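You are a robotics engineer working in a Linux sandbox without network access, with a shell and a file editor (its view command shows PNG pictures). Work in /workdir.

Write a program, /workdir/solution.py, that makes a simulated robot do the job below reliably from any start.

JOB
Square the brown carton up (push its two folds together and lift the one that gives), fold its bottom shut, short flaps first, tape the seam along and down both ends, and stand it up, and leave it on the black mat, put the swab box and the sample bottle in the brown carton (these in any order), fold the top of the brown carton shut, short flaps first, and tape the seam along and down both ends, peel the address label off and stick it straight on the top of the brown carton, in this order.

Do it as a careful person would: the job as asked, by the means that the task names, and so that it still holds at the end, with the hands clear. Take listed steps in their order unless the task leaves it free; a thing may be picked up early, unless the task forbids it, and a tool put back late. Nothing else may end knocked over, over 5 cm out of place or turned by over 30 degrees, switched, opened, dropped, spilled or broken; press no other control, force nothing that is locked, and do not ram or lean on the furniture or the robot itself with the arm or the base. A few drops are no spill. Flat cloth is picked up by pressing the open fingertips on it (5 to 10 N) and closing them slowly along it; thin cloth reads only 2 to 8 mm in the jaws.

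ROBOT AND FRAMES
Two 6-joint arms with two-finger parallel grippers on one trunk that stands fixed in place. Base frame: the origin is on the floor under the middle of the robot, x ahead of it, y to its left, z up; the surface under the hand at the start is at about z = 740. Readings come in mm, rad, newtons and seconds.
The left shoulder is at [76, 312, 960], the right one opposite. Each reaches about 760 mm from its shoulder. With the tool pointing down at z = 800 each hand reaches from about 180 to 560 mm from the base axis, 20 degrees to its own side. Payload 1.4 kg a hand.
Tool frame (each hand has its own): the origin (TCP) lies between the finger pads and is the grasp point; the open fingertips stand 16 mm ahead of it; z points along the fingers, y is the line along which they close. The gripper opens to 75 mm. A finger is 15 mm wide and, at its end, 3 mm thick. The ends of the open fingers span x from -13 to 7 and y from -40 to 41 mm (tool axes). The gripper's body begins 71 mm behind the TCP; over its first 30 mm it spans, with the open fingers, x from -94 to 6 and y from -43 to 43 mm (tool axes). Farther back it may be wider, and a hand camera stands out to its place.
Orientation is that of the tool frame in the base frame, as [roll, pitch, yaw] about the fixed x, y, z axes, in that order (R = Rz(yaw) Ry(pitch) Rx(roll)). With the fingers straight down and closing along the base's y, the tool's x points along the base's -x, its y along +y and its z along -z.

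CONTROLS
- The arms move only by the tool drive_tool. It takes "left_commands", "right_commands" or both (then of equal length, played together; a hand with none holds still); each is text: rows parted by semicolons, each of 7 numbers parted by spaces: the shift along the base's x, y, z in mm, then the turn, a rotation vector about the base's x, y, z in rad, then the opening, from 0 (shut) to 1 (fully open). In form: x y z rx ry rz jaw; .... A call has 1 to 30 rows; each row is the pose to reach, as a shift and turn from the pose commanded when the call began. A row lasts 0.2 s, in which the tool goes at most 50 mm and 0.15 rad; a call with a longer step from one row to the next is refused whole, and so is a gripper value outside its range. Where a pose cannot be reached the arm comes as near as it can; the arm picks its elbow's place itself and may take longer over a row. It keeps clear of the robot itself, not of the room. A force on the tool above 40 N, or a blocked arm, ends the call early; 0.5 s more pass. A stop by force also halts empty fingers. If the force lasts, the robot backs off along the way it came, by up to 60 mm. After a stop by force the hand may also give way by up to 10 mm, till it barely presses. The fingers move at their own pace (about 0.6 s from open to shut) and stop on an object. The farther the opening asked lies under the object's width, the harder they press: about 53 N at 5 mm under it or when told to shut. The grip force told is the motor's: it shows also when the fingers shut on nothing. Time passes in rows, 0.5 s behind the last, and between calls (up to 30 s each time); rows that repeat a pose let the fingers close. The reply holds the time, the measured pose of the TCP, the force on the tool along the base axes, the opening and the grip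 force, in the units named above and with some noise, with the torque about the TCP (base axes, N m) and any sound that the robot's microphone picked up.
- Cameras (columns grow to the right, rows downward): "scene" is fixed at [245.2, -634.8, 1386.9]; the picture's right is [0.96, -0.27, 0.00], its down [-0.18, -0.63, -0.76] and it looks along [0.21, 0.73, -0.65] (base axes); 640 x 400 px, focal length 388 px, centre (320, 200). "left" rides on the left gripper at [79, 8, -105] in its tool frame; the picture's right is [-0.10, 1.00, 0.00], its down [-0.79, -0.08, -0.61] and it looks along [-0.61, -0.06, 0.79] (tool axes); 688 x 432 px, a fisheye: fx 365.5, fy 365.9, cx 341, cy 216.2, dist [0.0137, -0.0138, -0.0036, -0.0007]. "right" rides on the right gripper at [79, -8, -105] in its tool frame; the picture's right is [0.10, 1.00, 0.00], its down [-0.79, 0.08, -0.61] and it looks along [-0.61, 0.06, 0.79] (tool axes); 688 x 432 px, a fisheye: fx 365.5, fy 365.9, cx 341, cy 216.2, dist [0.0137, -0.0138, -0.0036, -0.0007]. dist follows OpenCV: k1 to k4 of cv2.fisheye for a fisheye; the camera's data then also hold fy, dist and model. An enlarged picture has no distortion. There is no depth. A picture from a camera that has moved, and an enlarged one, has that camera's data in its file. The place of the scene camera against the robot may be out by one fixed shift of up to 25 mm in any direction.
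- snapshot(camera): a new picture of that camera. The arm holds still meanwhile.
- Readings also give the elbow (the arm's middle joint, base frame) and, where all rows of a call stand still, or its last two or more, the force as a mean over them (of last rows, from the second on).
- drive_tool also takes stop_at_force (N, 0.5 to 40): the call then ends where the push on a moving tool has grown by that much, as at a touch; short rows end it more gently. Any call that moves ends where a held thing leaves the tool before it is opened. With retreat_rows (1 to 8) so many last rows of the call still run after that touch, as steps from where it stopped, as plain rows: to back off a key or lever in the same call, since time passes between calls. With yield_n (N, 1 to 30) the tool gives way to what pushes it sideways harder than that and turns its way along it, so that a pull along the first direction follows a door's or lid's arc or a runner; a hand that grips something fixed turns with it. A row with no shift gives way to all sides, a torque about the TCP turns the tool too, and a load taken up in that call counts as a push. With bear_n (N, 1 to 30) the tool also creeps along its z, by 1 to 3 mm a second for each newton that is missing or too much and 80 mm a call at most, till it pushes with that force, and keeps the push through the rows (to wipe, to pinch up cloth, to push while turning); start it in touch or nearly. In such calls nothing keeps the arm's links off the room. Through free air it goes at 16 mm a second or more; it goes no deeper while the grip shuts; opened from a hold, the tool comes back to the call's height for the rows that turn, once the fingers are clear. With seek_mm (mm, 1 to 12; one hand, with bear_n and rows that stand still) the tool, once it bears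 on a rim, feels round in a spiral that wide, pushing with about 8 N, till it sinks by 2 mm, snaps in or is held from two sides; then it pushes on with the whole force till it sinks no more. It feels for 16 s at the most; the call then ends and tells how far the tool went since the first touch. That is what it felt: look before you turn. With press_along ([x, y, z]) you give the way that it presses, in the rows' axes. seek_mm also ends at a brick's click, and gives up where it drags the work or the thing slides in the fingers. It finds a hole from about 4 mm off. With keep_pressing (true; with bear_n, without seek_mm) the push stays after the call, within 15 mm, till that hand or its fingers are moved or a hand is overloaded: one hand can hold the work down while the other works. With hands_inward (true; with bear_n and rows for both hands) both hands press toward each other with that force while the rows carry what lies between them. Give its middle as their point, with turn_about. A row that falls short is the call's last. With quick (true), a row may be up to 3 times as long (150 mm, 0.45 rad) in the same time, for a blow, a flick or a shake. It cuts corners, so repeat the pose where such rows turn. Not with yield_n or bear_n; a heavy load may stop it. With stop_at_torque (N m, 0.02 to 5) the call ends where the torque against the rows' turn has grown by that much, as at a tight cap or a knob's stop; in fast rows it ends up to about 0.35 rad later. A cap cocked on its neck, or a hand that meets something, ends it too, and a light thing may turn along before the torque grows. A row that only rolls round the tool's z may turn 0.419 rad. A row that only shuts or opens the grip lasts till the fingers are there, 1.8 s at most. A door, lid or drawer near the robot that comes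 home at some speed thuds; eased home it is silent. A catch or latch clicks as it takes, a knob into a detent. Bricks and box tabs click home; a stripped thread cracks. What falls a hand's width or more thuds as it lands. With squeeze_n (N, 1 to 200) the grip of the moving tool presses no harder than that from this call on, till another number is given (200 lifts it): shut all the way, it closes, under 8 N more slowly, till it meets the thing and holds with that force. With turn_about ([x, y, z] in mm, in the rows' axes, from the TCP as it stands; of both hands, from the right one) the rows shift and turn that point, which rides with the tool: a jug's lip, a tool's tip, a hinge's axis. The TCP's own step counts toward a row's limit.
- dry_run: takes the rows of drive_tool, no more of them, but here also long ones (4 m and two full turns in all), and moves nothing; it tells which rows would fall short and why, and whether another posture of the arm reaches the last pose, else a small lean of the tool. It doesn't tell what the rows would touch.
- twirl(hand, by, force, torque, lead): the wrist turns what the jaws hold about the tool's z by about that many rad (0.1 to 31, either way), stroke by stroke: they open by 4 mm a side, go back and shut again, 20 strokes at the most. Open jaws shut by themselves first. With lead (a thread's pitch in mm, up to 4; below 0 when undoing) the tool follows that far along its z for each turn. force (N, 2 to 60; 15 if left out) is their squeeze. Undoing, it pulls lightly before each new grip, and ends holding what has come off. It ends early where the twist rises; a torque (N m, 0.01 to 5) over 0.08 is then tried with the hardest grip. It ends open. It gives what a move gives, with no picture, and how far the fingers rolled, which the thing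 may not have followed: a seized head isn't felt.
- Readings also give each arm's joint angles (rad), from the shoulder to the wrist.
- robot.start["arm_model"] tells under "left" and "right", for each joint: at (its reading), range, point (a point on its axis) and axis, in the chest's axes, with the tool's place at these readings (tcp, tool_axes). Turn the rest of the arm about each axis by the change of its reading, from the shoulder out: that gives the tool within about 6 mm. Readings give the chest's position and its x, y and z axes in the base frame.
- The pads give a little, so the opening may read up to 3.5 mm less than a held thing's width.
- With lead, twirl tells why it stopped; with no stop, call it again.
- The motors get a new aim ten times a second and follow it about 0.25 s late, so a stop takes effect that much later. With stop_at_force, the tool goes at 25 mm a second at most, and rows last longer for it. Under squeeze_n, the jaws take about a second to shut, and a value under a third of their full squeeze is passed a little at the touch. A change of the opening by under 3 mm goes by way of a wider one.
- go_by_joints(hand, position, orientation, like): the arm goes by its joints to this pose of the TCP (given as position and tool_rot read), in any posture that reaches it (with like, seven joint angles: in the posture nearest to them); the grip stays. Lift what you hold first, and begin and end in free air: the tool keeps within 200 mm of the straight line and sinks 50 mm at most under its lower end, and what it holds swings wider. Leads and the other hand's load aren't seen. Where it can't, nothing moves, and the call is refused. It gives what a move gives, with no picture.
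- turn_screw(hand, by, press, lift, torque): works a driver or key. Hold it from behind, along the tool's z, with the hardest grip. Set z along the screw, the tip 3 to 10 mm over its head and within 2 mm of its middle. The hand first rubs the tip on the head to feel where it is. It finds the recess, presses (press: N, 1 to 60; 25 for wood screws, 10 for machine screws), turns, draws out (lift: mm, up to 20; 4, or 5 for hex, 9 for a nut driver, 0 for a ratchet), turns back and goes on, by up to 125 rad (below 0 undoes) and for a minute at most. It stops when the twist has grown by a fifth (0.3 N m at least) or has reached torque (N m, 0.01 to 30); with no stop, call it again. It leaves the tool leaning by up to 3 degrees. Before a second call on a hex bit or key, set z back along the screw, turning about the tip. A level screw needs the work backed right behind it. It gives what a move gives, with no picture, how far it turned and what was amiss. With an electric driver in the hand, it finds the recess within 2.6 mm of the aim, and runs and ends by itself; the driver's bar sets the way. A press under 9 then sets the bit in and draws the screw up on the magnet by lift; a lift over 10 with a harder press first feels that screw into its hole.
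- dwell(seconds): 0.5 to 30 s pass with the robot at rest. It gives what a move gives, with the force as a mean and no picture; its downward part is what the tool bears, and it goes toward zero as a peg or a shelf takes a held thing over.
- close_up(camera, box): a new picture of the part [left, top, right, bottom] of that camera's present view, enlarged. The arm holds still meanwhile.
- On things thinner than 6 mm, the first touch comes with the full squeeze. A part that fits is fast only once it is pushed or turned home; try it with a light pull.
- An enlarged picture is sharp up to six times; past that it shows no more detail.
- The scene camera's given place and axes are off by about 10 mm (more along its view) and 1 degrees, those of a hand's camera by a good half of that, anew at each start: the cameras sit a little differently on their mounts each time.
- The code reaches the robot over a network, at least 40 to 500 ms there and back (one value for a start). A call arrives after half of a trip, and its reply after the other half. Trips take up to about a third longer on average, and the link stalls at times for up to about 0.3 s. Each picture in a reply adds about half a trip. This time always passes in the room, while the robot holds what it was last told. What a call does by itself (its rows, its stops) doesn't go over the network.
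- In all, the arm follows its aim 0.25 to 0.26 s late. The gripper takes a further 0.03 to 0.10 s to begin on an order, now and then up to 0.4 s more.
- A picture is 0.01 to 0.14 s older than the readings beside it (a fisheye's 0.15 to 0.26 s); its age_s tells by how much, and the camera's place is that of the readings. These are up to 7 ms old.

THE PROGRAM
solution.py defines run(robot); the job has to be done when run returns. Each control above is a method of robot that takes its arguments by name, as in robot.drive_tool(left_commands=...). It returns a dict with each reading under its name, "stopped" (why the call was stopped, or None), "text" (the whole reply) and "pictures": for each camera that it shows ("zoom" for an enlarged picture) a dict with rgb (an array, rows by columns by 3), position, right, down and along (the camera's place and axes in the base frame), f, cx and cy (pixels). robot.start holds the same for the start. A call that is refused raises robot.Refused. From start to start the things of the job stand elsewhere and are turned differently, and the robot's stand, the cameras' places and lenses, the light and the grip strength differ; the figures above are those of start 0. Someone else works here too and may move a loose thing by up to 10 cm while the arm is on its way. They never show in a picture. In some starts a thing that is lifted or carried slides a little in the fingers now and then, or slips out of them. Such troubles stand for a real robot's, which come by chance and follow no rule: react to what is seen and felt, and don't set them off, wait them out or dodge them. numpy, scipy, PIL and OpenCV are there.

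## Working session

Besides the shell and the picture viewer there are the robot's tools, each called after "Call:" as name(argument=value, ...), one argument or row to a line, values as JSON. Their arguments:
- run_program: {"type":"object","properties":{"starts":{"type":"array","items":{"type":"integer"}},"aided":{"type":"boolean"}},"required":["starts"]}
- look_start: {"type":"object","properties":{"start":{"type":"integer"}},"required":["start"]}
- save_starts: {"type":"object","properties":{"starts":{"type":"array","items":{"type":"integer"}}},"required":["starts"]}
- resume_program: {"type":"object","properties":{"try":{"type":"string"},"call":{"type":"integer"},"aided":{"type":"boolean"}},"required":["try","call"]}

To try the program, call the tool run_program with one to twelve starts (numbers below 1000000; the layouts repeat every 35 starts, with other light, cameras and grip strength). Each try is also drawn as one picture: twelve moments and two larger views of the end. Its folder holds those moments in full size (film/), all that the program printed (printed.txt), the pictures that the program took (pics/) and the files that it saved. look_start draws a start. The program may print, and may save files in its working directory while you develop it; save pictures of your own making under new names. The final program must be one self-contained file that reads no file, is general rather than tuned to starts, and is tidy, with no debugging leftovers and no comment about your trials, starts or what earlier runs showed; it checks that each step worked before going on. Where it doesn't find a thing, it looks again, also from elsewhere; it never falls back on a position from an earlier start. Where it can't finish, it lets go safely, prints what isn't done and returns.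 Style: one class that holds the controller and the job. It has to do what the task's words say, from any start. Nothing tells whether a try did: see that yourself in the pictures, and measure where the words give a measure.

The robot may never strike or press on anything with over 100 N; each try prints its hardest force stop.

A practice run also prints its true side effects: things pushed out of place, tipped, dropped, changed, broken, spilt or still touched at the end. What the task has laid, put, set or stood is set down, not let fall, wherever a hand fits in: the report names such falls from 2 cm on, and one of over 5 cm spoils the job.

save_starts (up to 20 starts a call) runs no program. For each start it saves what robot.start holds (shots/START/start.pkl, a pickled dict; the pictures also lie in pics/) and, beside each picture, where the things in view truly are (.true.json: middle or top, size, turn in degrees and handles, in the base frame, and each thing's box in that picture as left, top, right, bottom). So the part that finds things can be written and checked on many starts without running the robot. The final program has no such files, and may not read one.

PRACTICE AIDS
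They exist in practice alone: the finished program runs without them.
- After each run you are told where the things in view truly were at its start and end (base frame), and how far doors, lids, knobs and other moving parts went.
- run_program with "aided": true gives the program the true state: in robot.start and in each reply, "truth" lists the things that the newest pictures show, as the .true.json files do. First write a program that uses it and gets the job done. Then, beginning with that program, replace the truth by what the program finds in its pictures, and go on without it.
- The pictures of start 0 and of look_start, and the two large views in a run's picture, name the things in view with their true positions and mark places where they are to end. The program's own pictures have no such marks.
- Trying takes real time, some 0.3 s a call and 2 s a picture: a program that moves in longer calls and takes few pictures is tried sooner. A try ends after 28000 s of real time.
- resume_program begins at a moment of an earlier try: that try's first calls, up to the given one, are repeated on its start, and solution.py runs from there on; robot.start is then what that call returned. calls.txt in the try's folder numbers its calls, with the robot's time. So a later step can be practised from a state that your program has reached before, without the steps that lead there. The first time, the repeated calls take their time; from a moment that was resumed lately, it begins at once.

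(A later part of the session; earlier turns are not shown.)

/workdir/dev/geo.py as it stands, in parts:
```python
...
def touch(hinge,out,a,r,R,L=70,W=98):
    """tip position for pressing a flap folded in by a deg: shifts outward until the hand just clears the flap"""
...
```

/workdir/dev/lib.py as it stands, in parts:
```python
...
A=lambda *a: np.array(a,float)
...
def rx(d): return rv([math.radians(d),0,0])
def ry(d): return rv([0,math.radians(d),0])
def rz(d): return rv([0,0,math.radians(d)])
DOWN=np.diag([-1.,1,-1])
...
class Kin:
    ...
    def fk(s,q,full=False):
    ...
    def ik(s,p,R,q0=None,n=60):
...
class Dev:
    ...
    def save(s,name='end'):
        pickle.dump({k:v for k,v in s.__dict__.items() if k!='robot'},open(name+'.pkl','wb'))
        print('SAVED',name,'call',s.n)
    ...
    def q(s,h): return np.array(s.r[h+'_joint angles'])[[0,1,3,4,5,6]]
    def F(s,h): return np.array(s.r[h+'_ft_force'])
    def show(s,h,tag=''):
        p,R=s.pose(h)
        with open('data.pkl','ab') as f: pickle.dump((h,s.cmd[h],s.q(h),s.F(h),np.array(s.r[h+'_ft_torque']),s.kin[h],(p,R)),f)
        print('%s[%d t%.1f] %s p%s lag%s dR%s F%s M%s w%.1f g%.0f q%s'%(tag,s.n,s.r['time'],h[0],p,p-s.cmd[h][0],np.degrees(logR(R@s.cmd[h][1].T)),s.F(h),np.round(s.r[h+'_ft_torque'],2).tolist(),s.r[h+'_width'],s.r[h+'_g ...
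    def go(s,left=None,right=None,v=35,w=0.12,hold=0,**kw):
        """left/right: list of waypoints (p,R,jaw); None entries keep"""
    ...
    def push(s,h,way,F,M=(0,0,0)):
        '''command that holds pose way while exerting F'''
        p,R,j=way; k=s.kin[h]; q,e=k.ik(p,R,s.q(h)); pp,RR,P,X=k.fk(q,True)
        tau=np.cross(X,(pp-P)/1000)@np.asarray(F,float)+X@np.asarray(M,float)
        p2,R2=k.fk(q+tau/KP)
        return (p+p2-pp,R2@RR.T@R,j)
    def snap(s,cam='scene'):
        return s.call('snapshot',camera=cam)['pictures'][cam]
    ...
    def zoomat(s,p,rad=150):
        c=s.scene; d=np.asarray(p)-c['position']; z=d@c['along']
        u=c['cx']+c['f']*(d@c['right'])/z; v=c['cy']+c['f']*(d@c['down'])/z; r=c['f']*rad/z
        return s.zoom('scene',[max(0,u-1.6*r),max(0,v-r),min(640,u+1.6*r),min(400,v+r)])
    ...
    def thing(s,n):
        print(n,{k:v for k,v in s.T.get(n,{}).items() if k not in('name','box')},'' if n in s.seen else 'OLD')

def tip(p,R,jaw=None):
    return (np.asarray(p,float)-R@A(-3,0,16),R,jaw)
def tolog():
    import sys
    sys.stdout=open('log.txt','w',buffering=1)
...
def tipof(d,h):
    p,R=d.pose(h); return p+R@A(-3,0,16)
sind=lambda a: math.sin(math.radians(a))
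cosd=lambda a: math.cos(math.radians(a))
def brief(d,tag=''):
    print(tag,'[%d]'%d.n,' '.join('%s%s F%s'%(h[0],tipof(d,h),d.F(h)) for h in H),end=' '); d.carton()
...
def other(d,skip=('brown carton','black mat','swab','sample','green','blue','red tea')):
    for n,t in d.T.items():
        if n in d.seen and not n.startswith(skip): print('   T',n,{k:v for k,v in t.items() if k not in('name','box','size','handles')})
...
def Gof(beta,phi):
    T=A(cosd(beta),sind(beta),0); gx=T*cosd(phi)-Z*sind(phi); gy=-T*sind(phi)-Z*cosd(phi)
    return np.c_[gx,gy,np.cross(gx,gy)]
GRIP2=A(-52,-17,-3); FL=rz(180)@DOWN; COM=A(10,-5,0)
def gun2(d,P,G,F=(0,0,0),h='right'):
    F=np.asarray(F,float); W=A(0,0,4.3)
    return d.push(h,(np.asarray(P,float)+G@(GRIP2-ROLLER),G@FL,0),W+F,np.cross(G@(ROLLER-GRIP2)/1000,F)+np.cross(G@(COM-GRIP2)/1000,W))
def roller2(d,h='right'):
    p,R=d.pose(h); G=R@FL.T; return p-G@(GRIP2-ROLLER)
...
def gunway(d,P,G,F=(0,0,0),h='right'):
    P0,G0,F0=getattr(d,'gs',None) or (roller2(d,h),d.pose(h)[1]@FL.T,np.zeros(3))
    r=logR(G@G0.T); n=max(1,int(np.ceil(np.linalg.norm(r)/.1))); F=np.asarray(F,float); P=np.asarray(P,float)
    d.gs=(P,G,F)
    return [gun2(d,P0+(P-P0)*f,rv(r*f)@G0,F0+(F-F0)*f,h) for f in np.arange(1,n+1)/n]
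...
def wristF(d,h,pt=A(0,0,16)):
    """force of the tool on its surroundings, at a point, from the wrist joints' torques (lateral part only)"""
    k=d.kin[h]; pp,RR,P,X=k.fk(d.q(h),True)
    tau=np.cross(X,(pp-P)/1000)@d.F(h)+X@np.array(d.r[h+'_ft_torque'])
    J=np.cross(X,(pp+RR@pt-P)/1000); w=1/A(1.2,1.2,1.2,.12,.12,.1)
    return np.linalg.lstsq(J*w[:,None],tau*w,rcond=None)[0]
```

```bash
cd /workdir; ./last | sed 's/LTF.[-0-9]* //; s/RTF.[-0-9]* //'
```

```text
/workdir/runs/032_start3
 [76] l[342.8 -16.9 969.7] F[-0.8  0.   0. ] r[510.9 -20.1 968.3] F[8.4 3.1 2.2]  carton ([348.0, -17.0, 863.0], -89.0, 90, '') BBF=0 BTF=0 BW=92 FBF=0 FTF=4 LBF=97 LW=87 RBF=98 RW=87
a 12 [np.int64(9), np.int64(10)] [2. 2.] [array([-3.6,  1.6, -0.8]), array([ 2. ,  0.2, -0.6])]
 [77] l[355.2 -17.5 969.3] F[-3.9  1.8 -1.1] r[496.7 -20.7 968.5] F[ 2.4 -0.1 -0.7]  carton ([346.0, -18.0, 863.0], -90.0, 90, '') BBF=7 BTF=0 BW=92 FBF=7 FTF=4 LBF=97 LW=87 RBF=98 RW=87
a 21 [np.int64(16), np.int64(15)] [2.4 2.3] [array([-6.2,  2.7,  0.4]), array([6.8, 1.4, 0.6])]
 [78] l[362.  -17.5 967.8] F[-6.6  2.9  0.2] r[491.2 -21.2 967.3] F[7.8 0.9 0.5]  carton ([347.0, -18.0, 863.0], -90.0, 90, '') BBF=12 BTF=0 BW=92 FBF=12 FTF=4 LBF=97 LW=87 RBF=98 RW=87
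a 27 [np.int64(23), np.int64(20)] [3.2 3.2] [array([-5.1,  2.3,  2.5]), array([ 2.4, -0.8, -0.4])]
 [79] l[367.7 -17.5 966.3] F[-5.6  2.3  2.3] r[486.1 -22.4 965.3] F[ 2.8 -1.3 -0.7]  carton ([346.0, -18.0, 863.0], -90.0, 90, '') BBF=16 BTF=0 BW=92 FBF=18 FTF=4 LBF=97 LW=87 RBF=98 RW=87
a 32 [np.int64(30), np.int64(24)] [3.8 4.2] [array([-5.3,  1.8,  0.6]), array([ 7.2, -1.2,  2.4])]
 [80] l[374.2 -17.5 963.9] F[-6.   1.8  0.4] r[481.9 -22.1 963.9] F[ 7.8 -1.4  2.4]  carton ([346.0, -18.0, 863.0], -90.0, 90, '') BBF=19 BTF=0 BW=92 FBF=24 FTF=4 LBF=97 LW=87 RBF=98 RW=87
a 36 [np.int64(34), np.int64(27)] [4.1 5.4] [array([-4.9,  0.1,  4.6]), array([ 8.2, -1.2,  3.8])]
 [81] l[377.8 -17.5 961.6] F[-5.1 -0.2  4.6] r[479.7 -22.2 962.8] F[ 8.4 -1.   4. ]  carton ([346.0, -18.0, 863.0], -90.0, 90, '') BBF=20 BTF=0 BW=92 FBF=28 FTF=4 LBF=97 LW=87 RBF=98 RW=87
a 39 [np.int64(38), np.int64(34)] [4.4 6.8] [array([-5.3,  1.2,  2.8]), array([ 7.2, -0.6,  5.3])]
 [82] l[380.9 -17.5 959.3] F[-5.7  1.2  2.6] r[474.1 -22.4 960.4] F[ 7.  -0.4  5.4]  carton ([345.0, -18.0, 863.0], -90.0, 90, '') BBF=26 BTF=0 BW=92 FBF=32 FTF=5 LBF=97 LW=87 RBF=98 RW=87
a 46 [np.int64(45), np.int64(43)] [4.6 7.6] [array([-5. ,  0.2,  2.7]), array([9.5, 0.3, 4. ])]
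 [83] l[385.9 -17.6 955.1] F[-5.6  0.5  2.4] r[467.8 -21.4 954.9] F[9.7 0.4 4.1]  carton ([344.0, -18.0, 863.0], -90.0, 90, '') BBF=36 BTF=-1 BW=92 FBF=39 FTF=5 LBF=97 LW=87 RBF=98 RW=87
a 55 [np.int64(54), np.int64(54)] [4.7 8. ] [array([-5.6,  1.5,  4.1]), array([7.8, 0.6, 4.1])]
 [84] l[391.1 -17.8 949.4] F[-5.8  1.9  4. ] r[461.3 -21.8 948. ] F[7.7 0.7 4.2]  carton ([344.0, -18.0, 863.0], -90.0, 90, '') BBF=47 BTF=-1 BW=92 FBF=47 FTF=6 LBF=97 LW=87 RBF=98 RW=87
a 66 [np.int64(66), np.int64(71)] [4.9 8.2] [array([-3.7,  0.9,  5.2]), array([3.9, 0.4, 4.3])]
 [85] l[396.5 -17.8 942.2] F[-3.6  0.8  5.3] r[448.1 -22.1 937.1] F[3.7 0.4 4.3]  carton ([344.0, -18.0, 863.0], -90.0, 90, '') BBF=68 BTF=-1 BW=92 FBF=58 FTF=6 LBF=97 LW=87 RBF=98 RW=87
a 78 [np.int64(76), np.int64(84)] [4.9 7.4] [array([-1.3,  0.4,  5.9]), array([2.6, 0.5, 4.6])]
 [86] l[402.  -17.8 934.7] F[-1.2  0.3  6. ] r[442.8 -22.9 925.3] F[2.6 0.5 4.6]  carton ([346.0, -18.0, 863.0], -90.0, 90, '') BBF=82 BTF=0 BW=92 FBF=67 FTF=4 LBF=97 LW=87 RBF=98 RW=87
a 88 [np.int64(87), np.int64(93)] [5.2 6.5] [array([-0.7, -0.3,  5.5]), array([-2.3, -1.8,  5.7])]
 [87] l[404.1 -18.5 926. ] F[-0.8 -0.4  5.6] r[442.5 -23.  916.9] F[-2.5 -1.8  5.7]  carton ([346.0, -18.0, 863.0], -90.0, 90, '') BBF=90 BTF=0 BW=92 FBF=78 FTF=4 LBF=97 LW=87 RBF=98 RW=87
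 [89] l[404.1 -18.5 925.8] F[-0.6  0.1  5.5] r[442.4 -22.9 917.3] F[-0.6 -1.3  5.3]  carton ([346.0, -18.0, 863.0], -90.0, 90, '') BBF=90 BTF=0 BW=92 FBF=78 FTF=4 LBF=97 LW=87 RBF=97 RW=87
SAVED long call 89
```

```bash
cd /workdir
ls runs/021_start3 runs/020_start3; cat runs/021_start3/solution.py 2>/dev/null; cat runs/021_start3/log.txt | cut -c1-250; cat runs/018_start3/solution.py | tail -30; cat dev/s4.py
```

```text
runs/020_start3:
calls.txt
data.pkl
film
film.png
log.txt
pics
printed.txt
rolled.pkl
solution.py

runs/021_start3:
calls.txt
data.pkl
film
film.png
flip.pkl
hang.pkl
log.txt
pics
printed.txt
solution.py
import sys; sys.path.insert(0,'/workdir/dev')
from lib import *
def run(robot):
    tolog()
    d=Dev(robot)
    G=rz(10); C=A(414,-296,769)
    p=C+G@A(-75,-17,-3); R=G@DOWN
    d.go(right=[(p+A(0,0,160),R,.7),(p+A(0,0,40),R,.7)])
    d.go(right=(p,R,.7),v=15,hold=2); d.go(right=(p,R,0),hold=6)
    G=rz(72); C=A(440,-300,769); p2=C+G@A(-75,-17,-3); R2=G@DOWN
    d.go(right=[(p+A(0,0,70),R,0),(p2+A(0,0,70),R2,0),(p2+A(0,0,15),R2,0)])
    d.go(right=(p2,R2,0),v=5,hold=2); d.go(right=(p2,R2,.7),hold=3); d.thing('red tape gun')
    p3=C+G@GRIP2; R3=G@FL
    d.go(right=[(p2+A(0,0,110),R2,.7),(p2+A(0,0,110),DOWN,.7),(p3+A(0,0,110),R3,.7),(p3+A(0,0,40),R3,.7)]); d.snap('right')
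    d.go(right=(p3,R3,.7),v=15,hold=2); d.go(right=(p3,R3,0),hold=6); d.show('right'); d.thing('red tape gun')
    d.go(right=(p3+A(0,0,60),R3,0),v=15,hold=2); d.show('right'); d.thing('red tape gun')
    d.save('flip')
    k=d.kin['right']; tgt=gun2(d,(440,-90,830),Gof(120,120)); q1,e=k.ik(tgt[0],tgt[1],A(.5,.5,1.6,-.8,1.5,0)); print(q1,e)
    d.go(right=(p3+A(0,0,170),R3,0)); q0=d.q('right')
    way=[k.fk(q0+(q1-q0)*f)+(0,) for f in np.linspace(0,1,9)[1:]]
    for w in way: print(w[0],w[0]-(w[1]@FL.T)@(GRIP2-ROLLER))
    d.go(right=way,hold=2); d.show('right'); d.thing('red tape gun'); print(roller2(d))
    d.zoomat((440,-90,900),180)
    d.save('hang')
red tape gun {'centre': [444.0, -297.0, 770.0], 'size': [307.0, 125.0, 58.0], 'yaw': 73.0, 'tilt': 1, 'foot_top_z': [738.0, 801.0], 'handles': [[433.0, -391.0, 768.0]]} 
[11 t27.1] r p[ 440.8 -355.   767.9] lag[ 0.7 -0.3  1.9] dR[ 0.  -0.3  0.1] F[ 2.2 -1.   2.3] M[-0.13, 0.22, 0.03] w21.9 g53 q[-0.26, 0.67, 1.83, 0.64, 1.57, 1.62]
red tape gun {'centre': [441.0, -295.0, 770.0], 'size': [307.0, 125.0, 58.0], 'yaw': 72.0, 'tilt': 1, 'foot_top_z': [738.0, 802.0], 'handles': [[429.0, -390.0, 769.0]]} 
[12 t29.1] r p[ 437.3 -359.1  821.5] lag[-2.8 -4.4 -4.5] dR[-1.5  0.7  0.1] F[ 0.5 -0.7 -5.5] M[-0.3, 0.04, 0.01] w21.8 g53 q[-0.26, 0.55, 1.77, 0.83, 1.6, 1.62]
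red tape gun {'centre': [437.0, -300.0, 820.0], 'size': [307.0, 125.0, 58.0], 'yaw': 73.0, 'tilt': 2, 'foot_top_z': [785.0, 854.0], 'handles': [[425.0, -394.0, 823.0]]} 
SAVED flip call 12
[ 0.8  0.   2.5 -1.1  1.9 -0.6] 0.09042931917803593
[ 463.6 -317.4  919.1] [ 480.2 -122.6  908.2]
[ 483.4 -272.7  912.4] [430.3 -88.  874.3]
[ 496.3 -225.9  912.7] [394.4 -77.9 834.9]
[ 501.1 -178.2  921.1] [380.9 -82.2 800. ]
[ 496.2 -131.3  938.1] [389.5 -90.  779.2]
[479.8 -88.1 963.5] [412.4 -93.5 779.8]
[451.1 -52.6 996. ] [437.9 -90.4 804.4]
[ 410.9  -28.9 1033.3] [454.7 -84.7 850.7]
[15 t38.5] r p[ 408.4  -29.3 1013.6] lag[ -2.5  -0.4 -19.7] dR[-1.5  4.   0.1] F[ 0.7  1.2 -4.4] M[0.21, 0.11, 0.04] w21.8 g53 q[0.82, 0.02, 2.54, -0.99, 1.87, -0.52]
red tape gun {'centre': [423.0, -69.0, 977.0], 'size': [307.0, 125.0, 58.0], 'yaw': -61.0, 'tilt': 90, 'foot_top_z': [813.0, 1141.0], 'handles': [[393.0, -14.0, 1048.0]]} 
[439.4 -89.9 830. ]
SAVED hang call 16
import sys; sys.path.insert(0,'/workdir/dev')
from lib import *
def run(robot):
    tolog()
    d=Dev(robot,'/workdir/runs/014_start3/held.pkl')
    brief(d); d.show('left'); d.show('right')
    G=rz(10); C=A(414,-296,769)
    p=C+G@A(-75,-17,-3); R=G@DOWN
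    pr,Rr=d.pose('right')
    d.go(right=[(A(*pr[:2],max(pr[2],930)),Rr,0),(p+A(0,0,160),R,.7),(p+A(0,0,40),R,.7)])
    d.go(right=(p,R,.7),v=15,hold=2); d.show('right')
    d.go(right=(p,R,0),hold=6); d.show('right'); d.thing('red tape gun')
    d.go(right=(p+A(0,0,50),R,0),v=10,hold=3); d.show('right'); d.thing('red tape gun')
    d.zoomat(C+A(0,0,40),130); d.snap('right')
    print([ (n,{k:v for k,v in t.items() if k not in('name','box')}) for n,t in d.T.items() if 'tape' in n])
    d.save('gun')
from geo import *
import itertools
CASES=[(A(380,0,913),(335,50)),(A(462,-130,913),(535,-150)),(A(415,20,913),(485,50))]
for h,side in(('right',1),('left',1),('left',-1),('right',-1)):
  res=[]
  for pf,tf,sp in itertools.product((0,10,20,30) if side>0 else (30,45,60),(0,15,30,45,60),(0,)):
    m=9; R=ry(-pf)@rx(-SG[h]*tf)@DOWN@rz(sp); offs=[]
    for C,M in CASES:
      for dz in(0,-70):
        for a in(0,20,40,60,90):
            p,off=touch(C+A(side*71.5,0,dz),A(side,0,0),a,42,R)
            if len(offs)<5: offs.append(float(off))
            m=min(m,solve(h,p,R)[0])
    if m>.05: res.append((sum(offs),round(m,2),pf,tf,sp,offs))
  print(h,side)
  for r in sorted(res)[:5]: print(r)
```

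```bash
cd /workdir; cat > solution.py <<'E'
import sys; sys.path.insert(0,'/workdir/dev')
from geo import *
def run(robot):
    tolog()
    d=Dev(robot,'/workdir/runs/032_start3/long.pkl')
    C=A(418,-21,914.5); r=54
    RS={'right':ry(-15)@rx(38)@DOWN,'left':ry(-45)@rx(-25)@DOWN}
    SD={'left':-1,'right':1}
    def lf(h,a,F,off=0):
        n=A(SD[h]*cosd(a),0,sind(a))
        return d.push(h,(touch(C+A(SD[h]*71.5,0,0),A(SD[h],0,0),a,r,RS[h])[0]+n*off,RS[h],0),-n*F)
    d.go(v=7,left=lf('left',90,10),hold=20); brief(d)
    d.go(v=7,**{h:[lf(h,a,0,3) for a in(75,60,45,35)] for h in H}); brief(d,'back')
    d.go(right=[(lf('right',35,0,3)[0]+A(0,0,45),None,0),(A(400,-200,980),ry(-15)@DOWN,1)],left=[(lf('left',35,0,3)[0]+A(-10,20,45),None,0)]); brief(d)
    RH=rz(-90)@ry(-45)@DOWN
    d.go(left=[tip(C+A(0,0,70),RH,.9)],hold=2); brief(d); d.snap('left')
    d.go(left=[tip(C+A(0,0,3),RH,.9),d.push('left',tip(C+A(0,0,3),RH,.9),(0,0,-20))],v=8,hold=2); brief(d)
    d.save('held')
    G=rz(10); C=A(414,-296,769)
    p=C+G@A(-75,-17,-3); R=G@DOWN
    d.go(right=[(p+A(0,0,160),R,.7),(p+A(0,0,40),R,.7)])
    d.go(right=(p,R,.7),v=15,hold=2); d.go(right=(p,R,0),hold=6)
    G=rz(72); C=A(440,-330,769); p2=C+G@A(-75,-17,-3); R2=G@DOWN
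    d.go(right=[(p+A(0,0,70),R,0),(p2+A(0,0,70),R2,0),(p2+A(0,0,15),R2,0)])
    d.go(right=(p2,R2,0),v=5,hold=2); d.go(right=(p2,R2,.7),hold=3); d.thing('red tape gun')
    p3=C+G@GRIP2; R3=G@FL
    d.go(right=[(p2+A(0,0,110),R2,.7),(p2+A(0,0,110),DOWN,.7),(p3+A(0,0,110),R3,.7),(p3+A(0,0,40),R3,.7)])
    d.go(right=(p3,R3,.7),v=15,hold=2); d.go(right=(p3,R3,0),hold=6); d.thing('red tape gun')
    d.go(right=(p3+A(0,0,60),R3,0),v=15,hold=2)
    k=d.kin['right']; tgt=gun2(d,(418,-170,880),Gof(90,62)); q1,e=k.ik(tgt[0],tgt[1],A(.3,.5,1.6,-.8,1.5,0)); print(q1,e)
    d.go(right=(p3+A(0,0,200),R3,0)); q0=d.q('right')
    way=[k.fk(q0+(q1-q0)*f)+(0,) for f in np.linspace(0,1,9)[1:]]
    for w in way: print(w[0],w[0]-(w[1]@FL.T)@(GRIP2-ROLLER))
    d.go(right=way,hold=2); d.show('right'); d.thing('red tape gun'); print(roller2(d)); brief(d)
    d.zoomat((418,-90,900),180); d.snap('left'); d.snap('right')
    d.save('hang')
E
```

```text
(no output)
```

Call:
resume_program(
  try="runs/032_start3",
  call=89,
  aided=true,
)

```text
start 3: the program ran to its end; ended at 341 s after 22 calls; force stops 0; side effects: lab carton back bottom is still touched; lab carton front bottom is still touched; tape gun is still touched; picture: runs/033_start3/film.png
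truly, at the start (base frame, mm): brown carton middle [380.0, 70.0, 744.0], turned -90.0 degrees; black mat top [385.0, 0.0, 742.0], turned -90.0 degrees; swab box middle [307.0, 259.0, 760.0], turned 50.0 degrees; brown carton inside top [335.0, 70.0, 815.0], turned -90.0 degrees; sample bottle middle [425.0, 329.0, 777.0], turned 29.0 degrees; address label middle [540.0, 275.0, 815.0], turned -90.0 degrees; brown carton back bottom flap middle [294.0, -70.0, 753.0], turned to 0.0 degrees (shut 90.0, open 0.0); brown carton front bottom flap middle [294.0, 70.0, 744.0], turned to 0.0 degrees (shut 90.0, open 0.0); brown carton right bottom flap middle [298.0, -100.0, 746.0], turned to -0.0 degrees (shut 90.0, open 0.0); brown carton left bottom flap middle [298.0, 100.0, 750.0], turned to 0.0 degrees (shut 90.0, open 0.0); brown carton back wall middle [380.0, -70.0, 753.0], turned to 178.0 degrees (shut 90.0, open 0.0); brown carton right wall middle [380.0, -100.0, 746.0], turned to 2.0 degrees (shut 90.0, open 0.0); brown carton left wall middle [380.0, 100.0, 750.0], turned to 2.0 degrees (shut 90.0, open 0.0); brown carton back top flap middle [466.0, -70.0, 753.0], turned to 0.0 degrees (shut 90.0, open 0.0); brown carton left top flap middle [462.0, 100.0, 750.0], turned to 0.0 degrees (shut 90.0, open 0.0); brown carton right top flap middle [462.0, -100.0, 746.0], turned to -0.0 degrees (shut 90.0, open 0.0)
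truly, at the end (base frame, mm): brown carton middle [344.0, -19.0, 863.0], turned -90.0 degrees; swab box middle [307.0, 261.0, 760.0], turned 49.0 degrees; brown carton inside top [416.0, -20.0, 908.0], turned -90.0 degrees; sample bottle middle [425.0, 329.0, 777.0], turned 29.0 degrees; address label middle [540.0, 275.0, 815.0], turned -90.0 degrees; brown carton back bottom flap middle [452.0, -24.0, 915.0], turned to 87.8 degrees (shut 90.0, open 0.0); brown carton front bottom flap middle [380.0, -19.0, 913.0], turned to 90.6 degrees (shut 90.0, open 0.0); brown carton left bottom flap middle [415.0, 45.0, 906.0], turned to 97.2 degrees (shut 90.0, open 0.0); brown carton right bottom flap middle [417.0, -88.0, 905.0], turned to 97.9 degrees (shut 90.0, open 0.0); red tape gun middle [414.0, -281.0, 982.0], turned 88.0 degrees; brown carton back wall middle [488.0, -24.0, 863.0], turned to 91.9 degrees (shut 90.0, open 0.0); brown carton left wall middle [417.0, 80.0, 863.0], turned to 88.1 degrees (shut 90.0, open 0.0); brown carton right wall middle [416.0, -124.0, 863.0], turned to 88.1 degrees (shut 90.0, open 0.0); brown carton front top flap middle [349.0, -19.0, 777.0], turned to 6.4 degrees (shut 90.0, open 0.0); brown carton right top flap middle [416.0, -123.0, 781.0], turned to 0.2 degrees (shut 90.0, open 0.0); label feeder middle [566.0, 275.0, 777.0], turned -90.0 degrees
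truly, parts that move: brown carton back bottom flap turns from 90 (shut) to 0 (open) degrees: 0 at the start, 0 to 89.7 on the way, 87.8 at the end; brown carton front bottom flap turns from 90 (shut) to 0 (open) degrees: 0 at the start, 0 to 90.6 on the way, 90.6 at the end; brown carton right bottom flap turns from 90 (shut) to 0 (open) degrees: -0 at the start, -0 to 98 on the way, 97.9 at the end; brown carton left bottom flap turns from 90 (shut) to 0 (open) degrees: 0 at the start, 0 to 97.3 on the way, 97.2 at the end; brown carton back wall turns from 90 (shut) to 0 (open) degrees: 178 at the start, 91.9 to 178 on the way, 91.9 at the end; brown carton right wall turns from 90 (shut) to 0 (open) degrees: 2 at the start, 2 to 88.1 on the way, 88.1 at the end; brown carton left wall turns from 90 (shut) to 0 (open) degrees: 2 at the start, 2 to 88.1 on the way, 88.1 at the end; brown carton back top flap turns from 90 (shut) to 0 (open) degrees: 0 at the start, -2 to 1.3 on the way, -0.2 at the end
```

```bash
cd /workdir; C=2 ./last | sed 's/LTF.[-0-9]* //; s/RTF.[-0-9]* //'
```

```text
/workdir/runs/033_start3
 [90] l[397.1 -13.9 914.9] F[-0.1 -0.9  7.3] r[446.2 -22.3 918.1] F[1.3 0.2 4.1]  carton ([343.0, -17.0, 863.0], -90.0, 90, '') BBF=89 BTF=-1 BW=92 FBF=90 FTF=6 LBF=97 LW=87 RBF=97 RW=87
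back [91] l[374.3 -19.9 964.4] F[ 1.  -0.8 -0.2] r[471.8 -20.9 965.7] F[-4.5  0.1 -0.9]  carton ([346.0, -19.0, 863.0], -90.0, 90, '') BBF=52 BTF=1 BW=91 FBF=52 FTF=4 LBF=97 LW=88 RBF=97 R
 [92] l[ 364.8    0.4 1009.3] F[-0.4  0.7 -1.1] r[ 406.4 -197.   963.3] F[4.6 2.1 2.1]  carton ([346.0, -19.0, 863.0], -90.0, 90, '') BBF=52 BTF=1 BW=91 FBF=52 FTF=4 LBF=97 LW=88 RBF=97 RW
 [93] l[415.3 -18.7 984. ] F[-2.5  0.1  0.1] r[ 405.5 -197.2  962.5] F[ 1.2  0.2 -0.3]  carton ([346.0, -19.0, 863.0], -90.0, 90, '') BBF=52 BTF=1 BW=91 FBF=52 FTF=4 LBF=97 LW=88 RBF=97 RW
 [95] l[418.  -20.1 915.5] F[ 0.1 -0.1 18.6] r[ 405.4 -197.2  962.5] F[1.5 0.  0. ]  carton ([345.0, -19.0, 863.0], -90.0, 90, '') BBF=87 BTF=0 BW=91 FBF=90 FTF=5 LBF=97 LW=88 RBF=97 RW=88
SAVED held call 95
red tape gun {'centre': [444.0, -330.0, 769.0], 'size': [307.0, 125.0, 58.0], 'yaw': 73.0, 'tilt': 0, 'foot_top_z': [740.0, 798.0], 'handles': [[433.0, -425.0, 769.0]]} 
red tape gun {'centre': [440.0, -328.0, 769.0], 'size': [307.0, 125.0, 58.0], 'yaw': 72.0, 'tilt': 1, 'foot_top_z': [739.0, 799.0], 'handles': [[428.0, -422.0, 770.0]]} 
[-0.1 -0.5  2.8 -0.8  1.5  0.5] 0.03436881071116205
[ 456.7 -379.1  961.3] [ 518.4 -193.3  960.9]
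[ 470.8 -367.8  965.5] [ 502.3 -174.7  958. ]
[ 480.1 -355.4  973.9] [ 484.5 -161.1  949.7]
[ 483.5 -342.   986.1] [ 467.8 -152.9  937.7]
[ 480.2 -328.1 1001.3] [ 453.9 -150.   924.3]
[ 469.5 -314.2 1018.8] [ 443.9 -151.8  912.4]
[ 450.8 -301.  1037.6] [ 437.5 -157.7  904.8]
[ 423.5 -289.1 1056.7] [ 433.  -166.8  904. ]
[108 t339.4] r p[ 422.3 -291.1 1034.2] lag[ -1.2  -2.  -22.5] dR[-0.4  4.9 -0.2] F[ 0.  -0.2 -2.7] M[-0.06, -0.02, 0.0] w21.8 g53 q[-0.06, -0.47, 2.78, -0.74, 1.52, 0.5]
red tape gun {'centre': [414.0, -281.0, 982.0], 'size': [307.0, 125.0, 58.0], 'yaw': 88.0, 'tilt': 91, 'foot_top_z': [817.0, 1147.0], 'handles': [[412.0, -310.0, 1073.0]]} 
[ 419.1 -169.8  880.5]
 [108] l[417.7 -20.3 915.5] F[-0.1 -0.6 20.4] r[ 438.3 -292.6 1036.8] F[ 0.  -0.2 -2.7]  carton ([344.0, -19.0, 863.0], -90.0, 90, '') BBF=87 BTF=0 BW=91 FBF=90 FTF=6 LBF=97 LW=88 RBF=97 R
SAVED hang call 111
```

View /workdir/view/a.png

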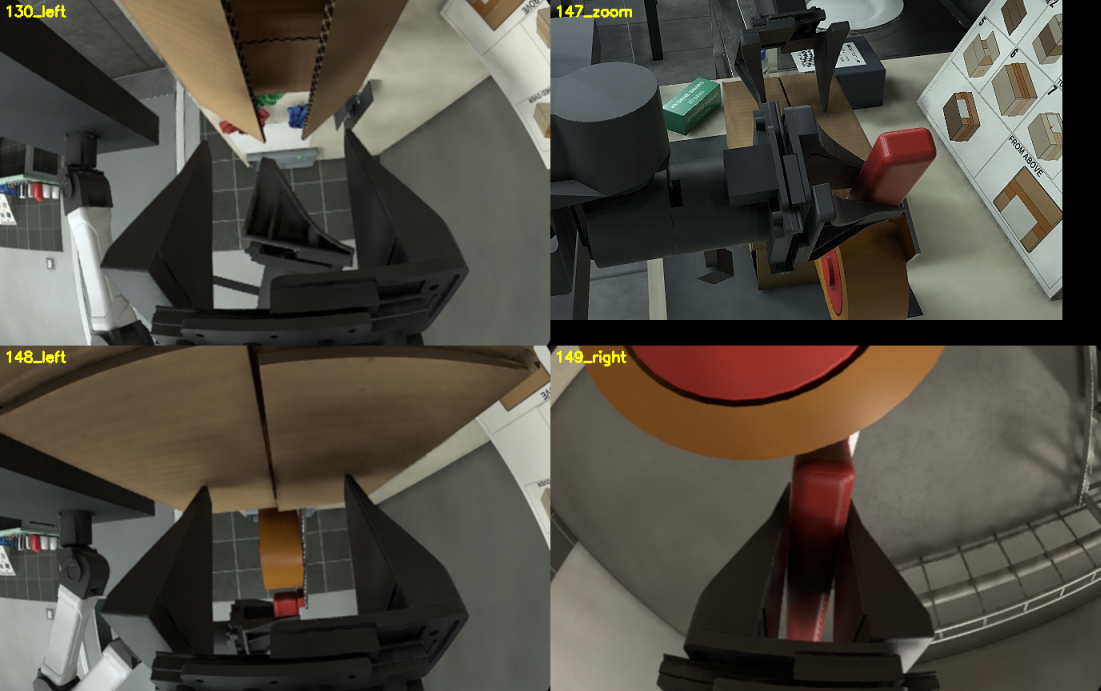

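```bash
cd /workdir
cat > solution.py <<'E'
import sys; sys.path.insert(0,'/workdir/dev')
from geo import *
def st(d,tag):
    t=d.T['brown carton']; g=d.T['red tape gun']
    print(tag,'[%d]'%d.n,'rol',roller2(d),'F',d.F('right'),'L',tipof(d,'left'),d.F('left'),t['centre'],t['yaw'],t['tilt'],'gun',g['centre'],g['yaw'],g['tilt'])
def run(robot):
    tolog()
    d=Dev(robot,'/workdir/runs/033_start3/hang.pkl')
    C=A(416,-21,916); G=Gof(90,62); E=C[1]-103.5
    RH=rz(-90)@ry(-45)@DOWN
    def hold(Fy): return d.push('left',tip(C+A(0,0,0),RH,.9),(0,Fy,-22))
    d.go(right=gunway(d,(416,E-20,872),G),v=10); st(d,'near')
    d.go(right=gunway(d,(416,E-12.5,872),G,(0,9,0)),left=hold(-8),v=5,hold=8); st(d,'press'); other(d,('brown','black','swab','sample','green','blue','red t','address','label'))
    for z in(885,900,916):
        d.go(right=gunway(d,(416,E-12.5,z),G,(0,9,0)),v=5,hold=1); st(d,'up')
    for a in(30,60,90):
        n=A(0,-cosd(a),sind(a))
        d.go(right=gunway(d,A(416,E,916)+n*12.5,G,-n*9+A(0,2,0)),left=hold(-8*cosd(a)),v=5,hold=1); st(d,'edge')
    d.go(right=gunway(d,(416,E+30,928.5),G,(0,2,-12)),v=5,hold=1); st(d,'top')
    d.go(right=gunway(d,(416,E+60,928.5),G,(0,2,-12)),v=5,hold=1); st(d,'top'); other(d,('brown','black','swab','sample','green','blue','red t','address','label'))
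    d.snap('left'); d.zoomat((416,E,890),90)
    d.save('ontop')
E
```

```text
(no output)
```

Call:
resume_program(
  try="runs/033_start3",
  call=111,
  aided=true,
)

```text
start 3: the program ran to its end; ended at 360 s after 12 calls; force stops 0; side effects: lab carton back bottom is still touched; lab carton front bottom is still touched; tape gun is still touched; picture: runs/034_start3/film.png
truly, at the start (base frame, mm): brown carton middle [380.0, 70.0, 744.0], turned -90.0 degrees; black mat top [385.0, 0.0, 742.0], turned -90.0 degrees; swab box middle [307.0, 259.0, 760.0], turned 50.0 degrees; brown carton inside top [335.0, 70.0, 815.0], turned -90.0 degrees; sample bottle middle [425.0, 329.0, 777.0], turned 29.0 degrees; address label middle [540.0, 275.0, 815.0], turned -90.0 degrees; brown carton back bottom flap middle [294.0, -70.0, 753.0], turned to 0.0 degrees (shut 90.0, open 0.0); brown carton front bottom flap middle [294.0, 70.0, 744.0], turned to 0.0 degrees (shut 90.0, open 0.0); brown carton right bottom flap middle [298.0, -100.0, 746.0], turned to -0.0 degrees (shut 90.0, open 0.0); brown carton left bottom flap middle [298.0, 100.0, 750.0], turned to 0.0 degrees (shut 90.0, open 0.0); brown carton back wall middle [380.0, -70.0, 753.0], turned to 178.0 degrees (shut 90.0, open 0.0); brown carton right wall middle [380.0, -100.0, 746.0], turned to 2.0 degrees (shut 90.0, open 0.0); brown carton left wall middle [380.0, 100.0, 750.0], turned to 2.0 degrees (shut 90.0, open 0.0); brown carton back top flap middle [466.0, -70.0, 753.0], turned to 0.0 degrees (shut 90.0, open 0.0); brown carton left top flap middle [462.0, 100.0, 750.0], turned to 0.0 degrees (shut 90.0, open 0.0); brown carton right top flap middle [462.0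, -100.0, 746.0], turned to -0.0 degrees (shut 90.0, open 0.0)
truly, at the end (base frame, mm): brown carton middle [342.0, 1.0, 863.0], turned -89.0 degrees; swab box middle [307.0, 261.0, 760.0], turned 49.0 degrees; brown carton inside top [413.0, 3.0, 908.0], turned -89.0 degrees; address label middle [540.0, 275.0, 815.0], turned -90.0 degrees; brown carton front bottom flap middle [377.0, 2.0, 913.0], turned to 90.9 degrees (shut 90.0, open 0.0); brown carton back bottom flap middle [450.0, 5.0, 915.0], turned to 88.8 degrees (shut 90.0, open 0.0); brown carton right bottom flap middle [414.0, -63.0, 905.0], turned to 98.4 degrees (shut 90.0, open 0.0); red tape gun middle [384.0, -197.0, 966.0], turned 131.0 degrees; brown carton left bottom flap middle [412.0, 70.0, 905.0], turned to 97.2 degrees (shut 90.0, open 0.0); brown carton back wall middle [485.0, 5.0, 863.0], turned to 89.6 degrees (shut 90.0, open 0.0); brown carton right wall middle [416.0, -98.0, 863.0], turned to 90.4 degrees (shut 90.0, open 0.0); brown carton left wall middle [412.0, 105.0, 863.0], turned to 90.4 degrees (shut 90.0, open 0.0); brown carton front top flap middle [347.0, 1.0, 777.0], turned to 7.2 degrees (shut 90.0, open 0.0); brown carton right top flap middle [416.0, -98.0, 781.0], turned to 0.2 degrees (shut 90.0, open 0.0); brown carton back top flap middle [486.0, 6.0, 777.0], turned to -0.5 degrees (shut 90.0, open 0.0); label feeder middle [566.0, 275.0, 777.0], turned -90.0 degrees
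truly, parts that move: brown carton back bottom flap turns from 90 (shut) to 0 (open) degrees: 0 at the start, 0 to 89.7 on the way, 88.8 at the end; brown carton front bottom flap turns from 90 (shut) to 0 (open) degrees: 0 at the start, 0 to 90.9 on the way, 90.9 at the end; brown carton right bottom flap turns from 90 (shut) to 0 (open) degrees: -0 at the start, -0 to 98.4 on the way, 98.4 at the end; brown carton left bottom flap turns from 90 (shut) to 0 (open) degrees: 0 at the start, 0 to 97.2 on the way, 97.2 at the end; brown carton back wall turns from 90 (shut) to 0 (open) degrees: 178 at the start, 89.5 to 178 on the way, 89.6 at the end; brown carton right wall turns from 90 (shut) to 0 (open) degrees: 2 at the start, 2 to 90.5 on the way, 90.4 at the end; brown carton left wall turns from 90 (shut) to 0 (open) degrees: 2 at the start, 2 to 90.5 on the way, 90.4 at the end; brown carton back top flap turns from 90 (shut) to 0 (open) degrees: 0 at the start, -1.4 to 1.5 on the way, -0.5 at the end
```

```bash
cd /workdir; C=2 S=1 ./last
```

```text
/workdir/runs/034_start3
near [112] rol [ 415.5 -143.2  871.7] F [ 1.  -1.4 -2.9] L [417.1 -19.6 915.4] [ 0.4 -0.1 19.4] [344.0, -21.0, 863.0] -90.0 90 gun [412.0, -254.0, 973.0] 88.0 91
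   [113] heard: rip
press [113] rol [ 409.5 -108.6  887.6] F [ 1.7 -5.9 -3.7] L [412.2 -31.7 917.1] [ 0.6 -0.6 15.8] [342.0, 1.0, 863.0] -89.0 90 gun [411.0, -233.0, 976.0] 89.0 91
   [114] heard: rip
up [114] rol [ 409.7 -108.7  899.4] F [-0.1 -8.6 -6.9] L [412.2 -31.7 917.1] [ 1.6 -0.1 15.9] [342.0, 1.0, 863.0] -89.0 90 gun [411.0, -232.0, 988.0] 90.0 91
up [115] rol [ 409.5 -108.8  914.8] F [ 0.7 -4.4 -5.6] L [412.2 -31.7 917.1] [-0.3 -0.1 16.3] [342.0, 1.0, 863.0] -89.0 90 gun [411.0, -232.0, 1003.0] 89.0 91
   [116] heard: rip
up [116] rol [396.9 -79.6 952.2] F [ 0.4  1.4 -4.9] L [412.1 -31.7 917.1] [ 0.3 -0.6 15.7] [342.0, 1.0, 863.0] -89.0 90 gun [406.0, -206.0, 1029.0] 93.0 92
edge [117] rol [380.3 -84.5 929.9] F [-3.5 -0.1 -6.5] L [411.6 -31.7 917. ] [ 1.9  0.2 17.8] [342.0, 1.0, 863.0] -89.0 90 gun [398.0, -208.0, 1012.0] 100.0 87
edge [118] rol [389.8 -95.  925.7] F [-1.3 -0.3 -0.4] L [413.4 -28.2 916.2] [ 0.4 -0.2 18. ] [342.0, 1.0, 863.0] -89.0 90 gun [402.0, -213.0, 1017.0] 98.0 88
   [119] heard: snap
edge [119] rol [ 376.  -145.9  871.8] F [-0.4 -0.3 -4.3] L [413.4 -22.1 913.6] [ 0.  -2.2 20.2] [342.0, 1.0, 863.0] -89.0 90 gun [393.0, -243.0, 985.0] 112.0 82
top [120] rol [ 357.9 -137.5  847.8] F [-2.  -1.5 -4.9] L [413.4 -22.1 913.6] [ 0.1 -0.8 20.5] [342.0, 1.0, 863.0] -89.0 90 gun [384.0, -224.0, 967.0] 129.0 78
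top [121] rol [ 358.9 -114.3  844.4] F [-1.4 -0.8 -4.3] L [413.4 -22.  913.6] [-0.1 -0.5 20.6] [342.0, 1.0, 863.0] -89.0 90 gun [384.0, -197.0, 966.0] 131.0 78
SAVED ontop call 123
```

View /workdir/view/a.png

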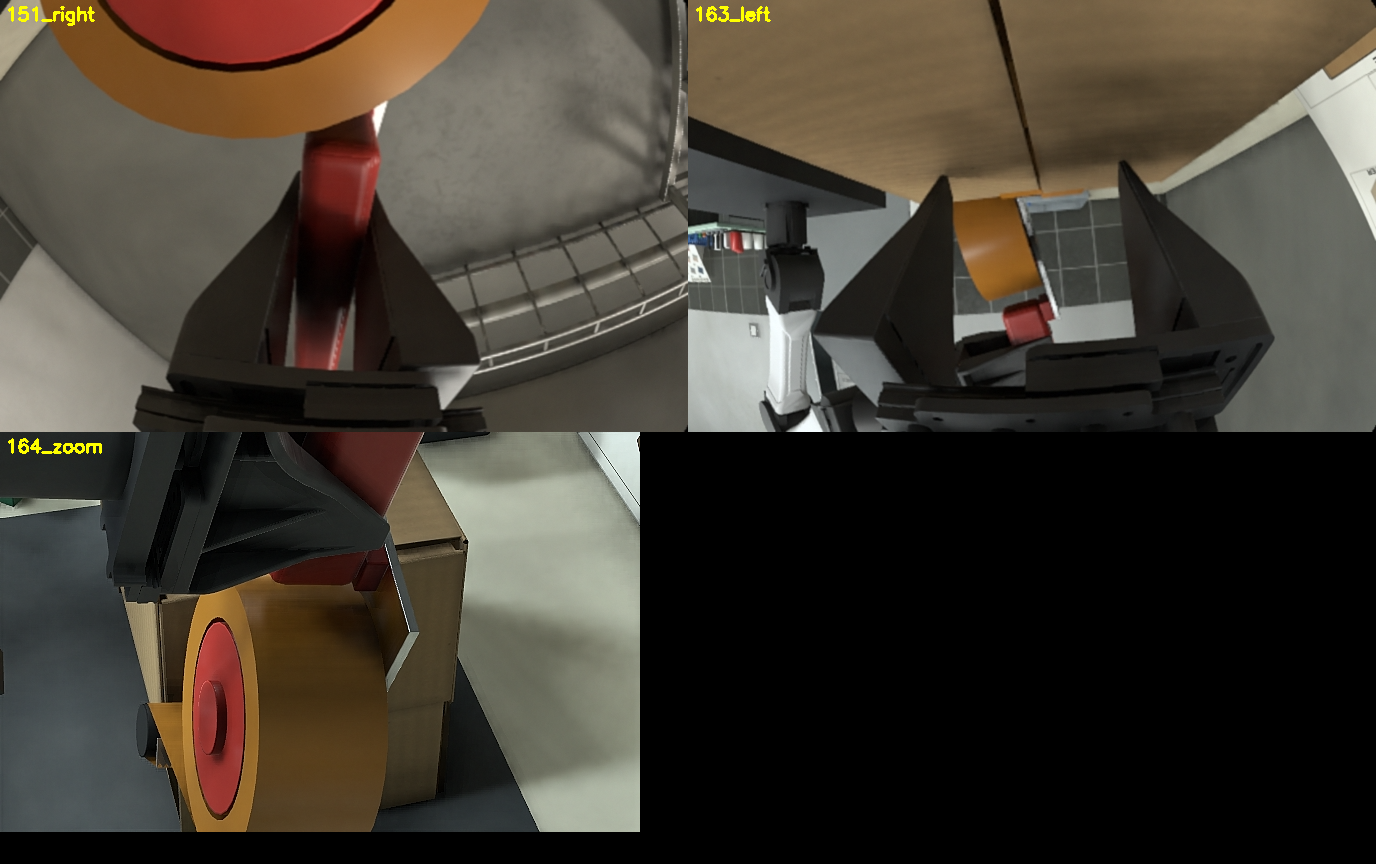

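```bash
cd /workdir
cat >> dev/lib.py <<'E'
def st(d,tag):
    t=d.T['brown carton']; g=d.T['red tape gun']; w=d.T['brown carton inside']['top']
    print(tag,'[%d]'%d.n,'rol',roller2(d),'F',wristF(d,'right',FL.T@(ROLLER-GRIP2))-0,d.F('right'),'C',w[:2],t['yaw'],t['tilt'],'fl',[d.T['brown carton %s bottom flap'%k]['now'] for k in('front','back')],'gun',g['yaw'],g['tilt'])
def roll(d,P,G,F=(0,0,0),n=None,v=10,hold=1,gain=.7,**kw):
    """servo step of the roller; n: contact normal (errors along it are not corrected)"""
    b=getattr(d,'gb',np.zeros(3)); P=np.asarray(P,float)
    r=d.go(right=gunway(d,P+b,G,F),v=v,hold=hold,**kw)
    e=P-roller2(d)
    if n is not None: n=np.asarray(n,float); e=e-n*(e@n)
    d.gb=b+gain*e
    return r
E
cat > solution.py <<'E'
import sys; sys.path.insert(0,'/workdir/dev')
from geo import *
def run(robot):
    tolog()
    d=Dev(robot,'/workdir/runs/033_start3/hang.pkl')
    C=A(416,-21,916); G=Gof(90,62); E=C[1]-103.5; Y=A(0,1,0)
    RH=rz(-90)@ry(-45)@DOWN
    d.go(left=d.push('left',tip(C,RH,.9),(0,0,-28)),v=5)
    roll(d,(416,E-25,865),G); st(d,'near')
    roll(d,(416,E-18,865),G); st(d,'near')
    for F in(0,1,2,3,4,5,6):
        roll(d,(416,E-12.5,865),G,(0,F,0),Y,v=5,hold=3); st(d,'press %d'%F)
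        r=roll(d,(416,E-12.5,880),G,(0,F,0),Y,v=5); st(d,'up')
        if 'rip' in r['text']: break
    d.save('stuck')
    for z in(895,910):
        roll(d,(416,E-12.5,z),G,(0,F,1),Y,v=5); st(d,'up')
    for a in(20,45,70,90):
        n=A(0,-cosd(a),sind(a)); t=A(0,sind(a),cosd(a))
        roll(d,A(416,E,916)+n*12.5,G,-n*F+t*2,n,v=5); st(d,'edge')
    for y in (15,35,55):
        roll(d,(416,E+y,928.5),G,(0,2,-8),Z,v=7); st(d,'top')
    d.snap('left'); d.zoomat((416,E,890),90)
    d.save('ontop')
E
```

```text
(no output)
```

Call:
resume_program(
  try="runs/033_start3",
  call=111,
  aided=true,
)

```text
start 3: the program ran to its end; ended at 363 s after 16 calls; force stops 0; side effects: lab carton back bottom is still touched; lab carton front bottom is still touched; tape gun is still touched; picture: runs/035_start3/film.png
truly, at the start (base frame, mm): brown carton middle [380.0, 70.0, 744.0], turned -90.0 degrees; black mat top [385.0, 0.0, 742.0], turned -90.0 degrees; swab box middle [307.0, 259.0, 760.0], turned 50.0 degrees; brown carton inside top [335.0, 70.0, 815.0], turned -90.0 degrees; sample bottle middle [425.0, 329.0, 777.0], turned 29.0 degrees; address label middle [540.0, 275.0, 815.0], turned -90.0 degrees; brown carton back bottom flap middle [294.0, -70.0, 753.0], turned to 0.0 degrees (shut 90.0, open 0.0); brown carton front bottom flap middle [294.0, 70.0, 744.0], turned to 0.0 degrees (shut 90.0, open 0.0); brown carton right bottom flap middle [298.0, -100.0, 746.0], turned to -0.0 degrees (shut 90.0, open 0.0); brown carton left bottom flap middle [298.0, 100.0, 750.0], turned to 0.0 degrees (shut 90.0, open 0.0); brown carton back wall middle [380.0, -70.0, 753.0], turned to 178.0 degrees (shut 90.0, open 0.0);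 brown carton right wall middle [380.0, -100.0, 746.0], turned to 2.0 degrees (shut 90.0, open 0.0); brown carton left wall middle [380.0, 100.0, 750.0], turned to 2.0 degrees (shut 90.0, open 0.0); brown carton back top flap middle [466.0, -70.0, 753.0], turned to 0.0 degrees (shut 90.0, open 0.0); brown carton left top flap middle [462.0, 100.0, 750.0], turned to 0.0 degrees (shut 90.0, open 0.0); brown carton right top flap middle [462.0, -100.0, 746.0], turned to -0.0 degrees (shut 90.0, open 0.0)
truly, at the end (base frame, mm): brown carton middle [341.0, -21.0, 863.0], turned -90.0 degrees; swab box middle [307.0, 261.0, 760.0], turned 49.0 degrees; brown carton inside top [412.0, -21.0, 908.0], turned -90.0 degrees; brown carton front bottom flap middle [376.0, -21.0, 913.0], turned to 91.0 degrees (shut 90.0, open 0.0); brown carton back bottom flap middle [448.0, -24.0, 913.0], turned to 90.6 degrees (shut 90.0, open 0.0); brown carton left bottom flap middle [412.0, 45.0, 901.0], turned to 104.1 degrees (shut 90.0, open 0.0); brown carton right bottom flap middle [413.0, -89.0, 905.0], turned to 97.9 degrees (shut 90.0, open 0.0); red tape gun middle [411.0, -185.0, 1022.0], turned 84.0 degrees; brown carton back wall middle [484.0, -24.0, 863.0], turned to 91.3 degrees (shut 90.0, open 0.0); brown carton left wall middle [413.0, 79.0, 863.0], turned to 88.7 degrees (shut 90.0, open 0.0); brown carton right wall middle [412.0, -124.0, 863.0], turned to 88.7 degrees (shut 90.0, open 0.0); brown carton front top flap middle [347.0, -21.0, 777.0], turned to 9.4 degrees (shut 90.0, open 0.0); brown carton back top flap middle [486.0, -24.0, 777.0], turned to -2.9 degrees (shut 90.0, open 0.0); brown carton right top flap middle [412.0, -124.0, 781.0], turned to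 0.2 degrees (shut 90.0, open 0.0); label feeder middle [566.0, 275.0, 777.0], turned -90.0 degrees; carton leaflet middle [779.0, 0.0, 873.0], turned -90.0 degrees
truly, parts that move: brown carton back bottom flap turns from 90 (shut) to 0 (open) degrees: 0 at the start, 0 to 90.6 on the way, 90.6 at the end; brown carton front bottom flap turns from 90 (shut) to 0 (open) degrees: 0 at the start, 0 to 91.1 on the way, 91 at the end; brown carton right bottom flap turns from 90 (shut) to 0 (open) degrees: -0 at the start, -0 to 97.9 on the way, 97.9 at the end; brown carton left bottom flap turns from 90 (shut) to 0 (open) degrees: 0 at the start, 0 to 104.1 on the way, 104.1 at the end; brown carton back wall turns from 90 (shut) to 0 (open) degrees: 178 at the start, 91.3 to 178 on the way, 91.3 at the end; brown carton right wall turns from 90 (shut) to 0 (open) degrees: 2 at the start, 2 to 88.7 on the way, 88.7 at the end; brown carton left wall turns from 90 (shut) to 0 (open) degrees: 2 at the start, 2 to 88.7 on the way, 88.7 at the end; brown carton back top flap turns from 90 (shut) to 0 (open) degrees: 0 at the start, -2.9 to 0 on the way, -2.9 at the end
```

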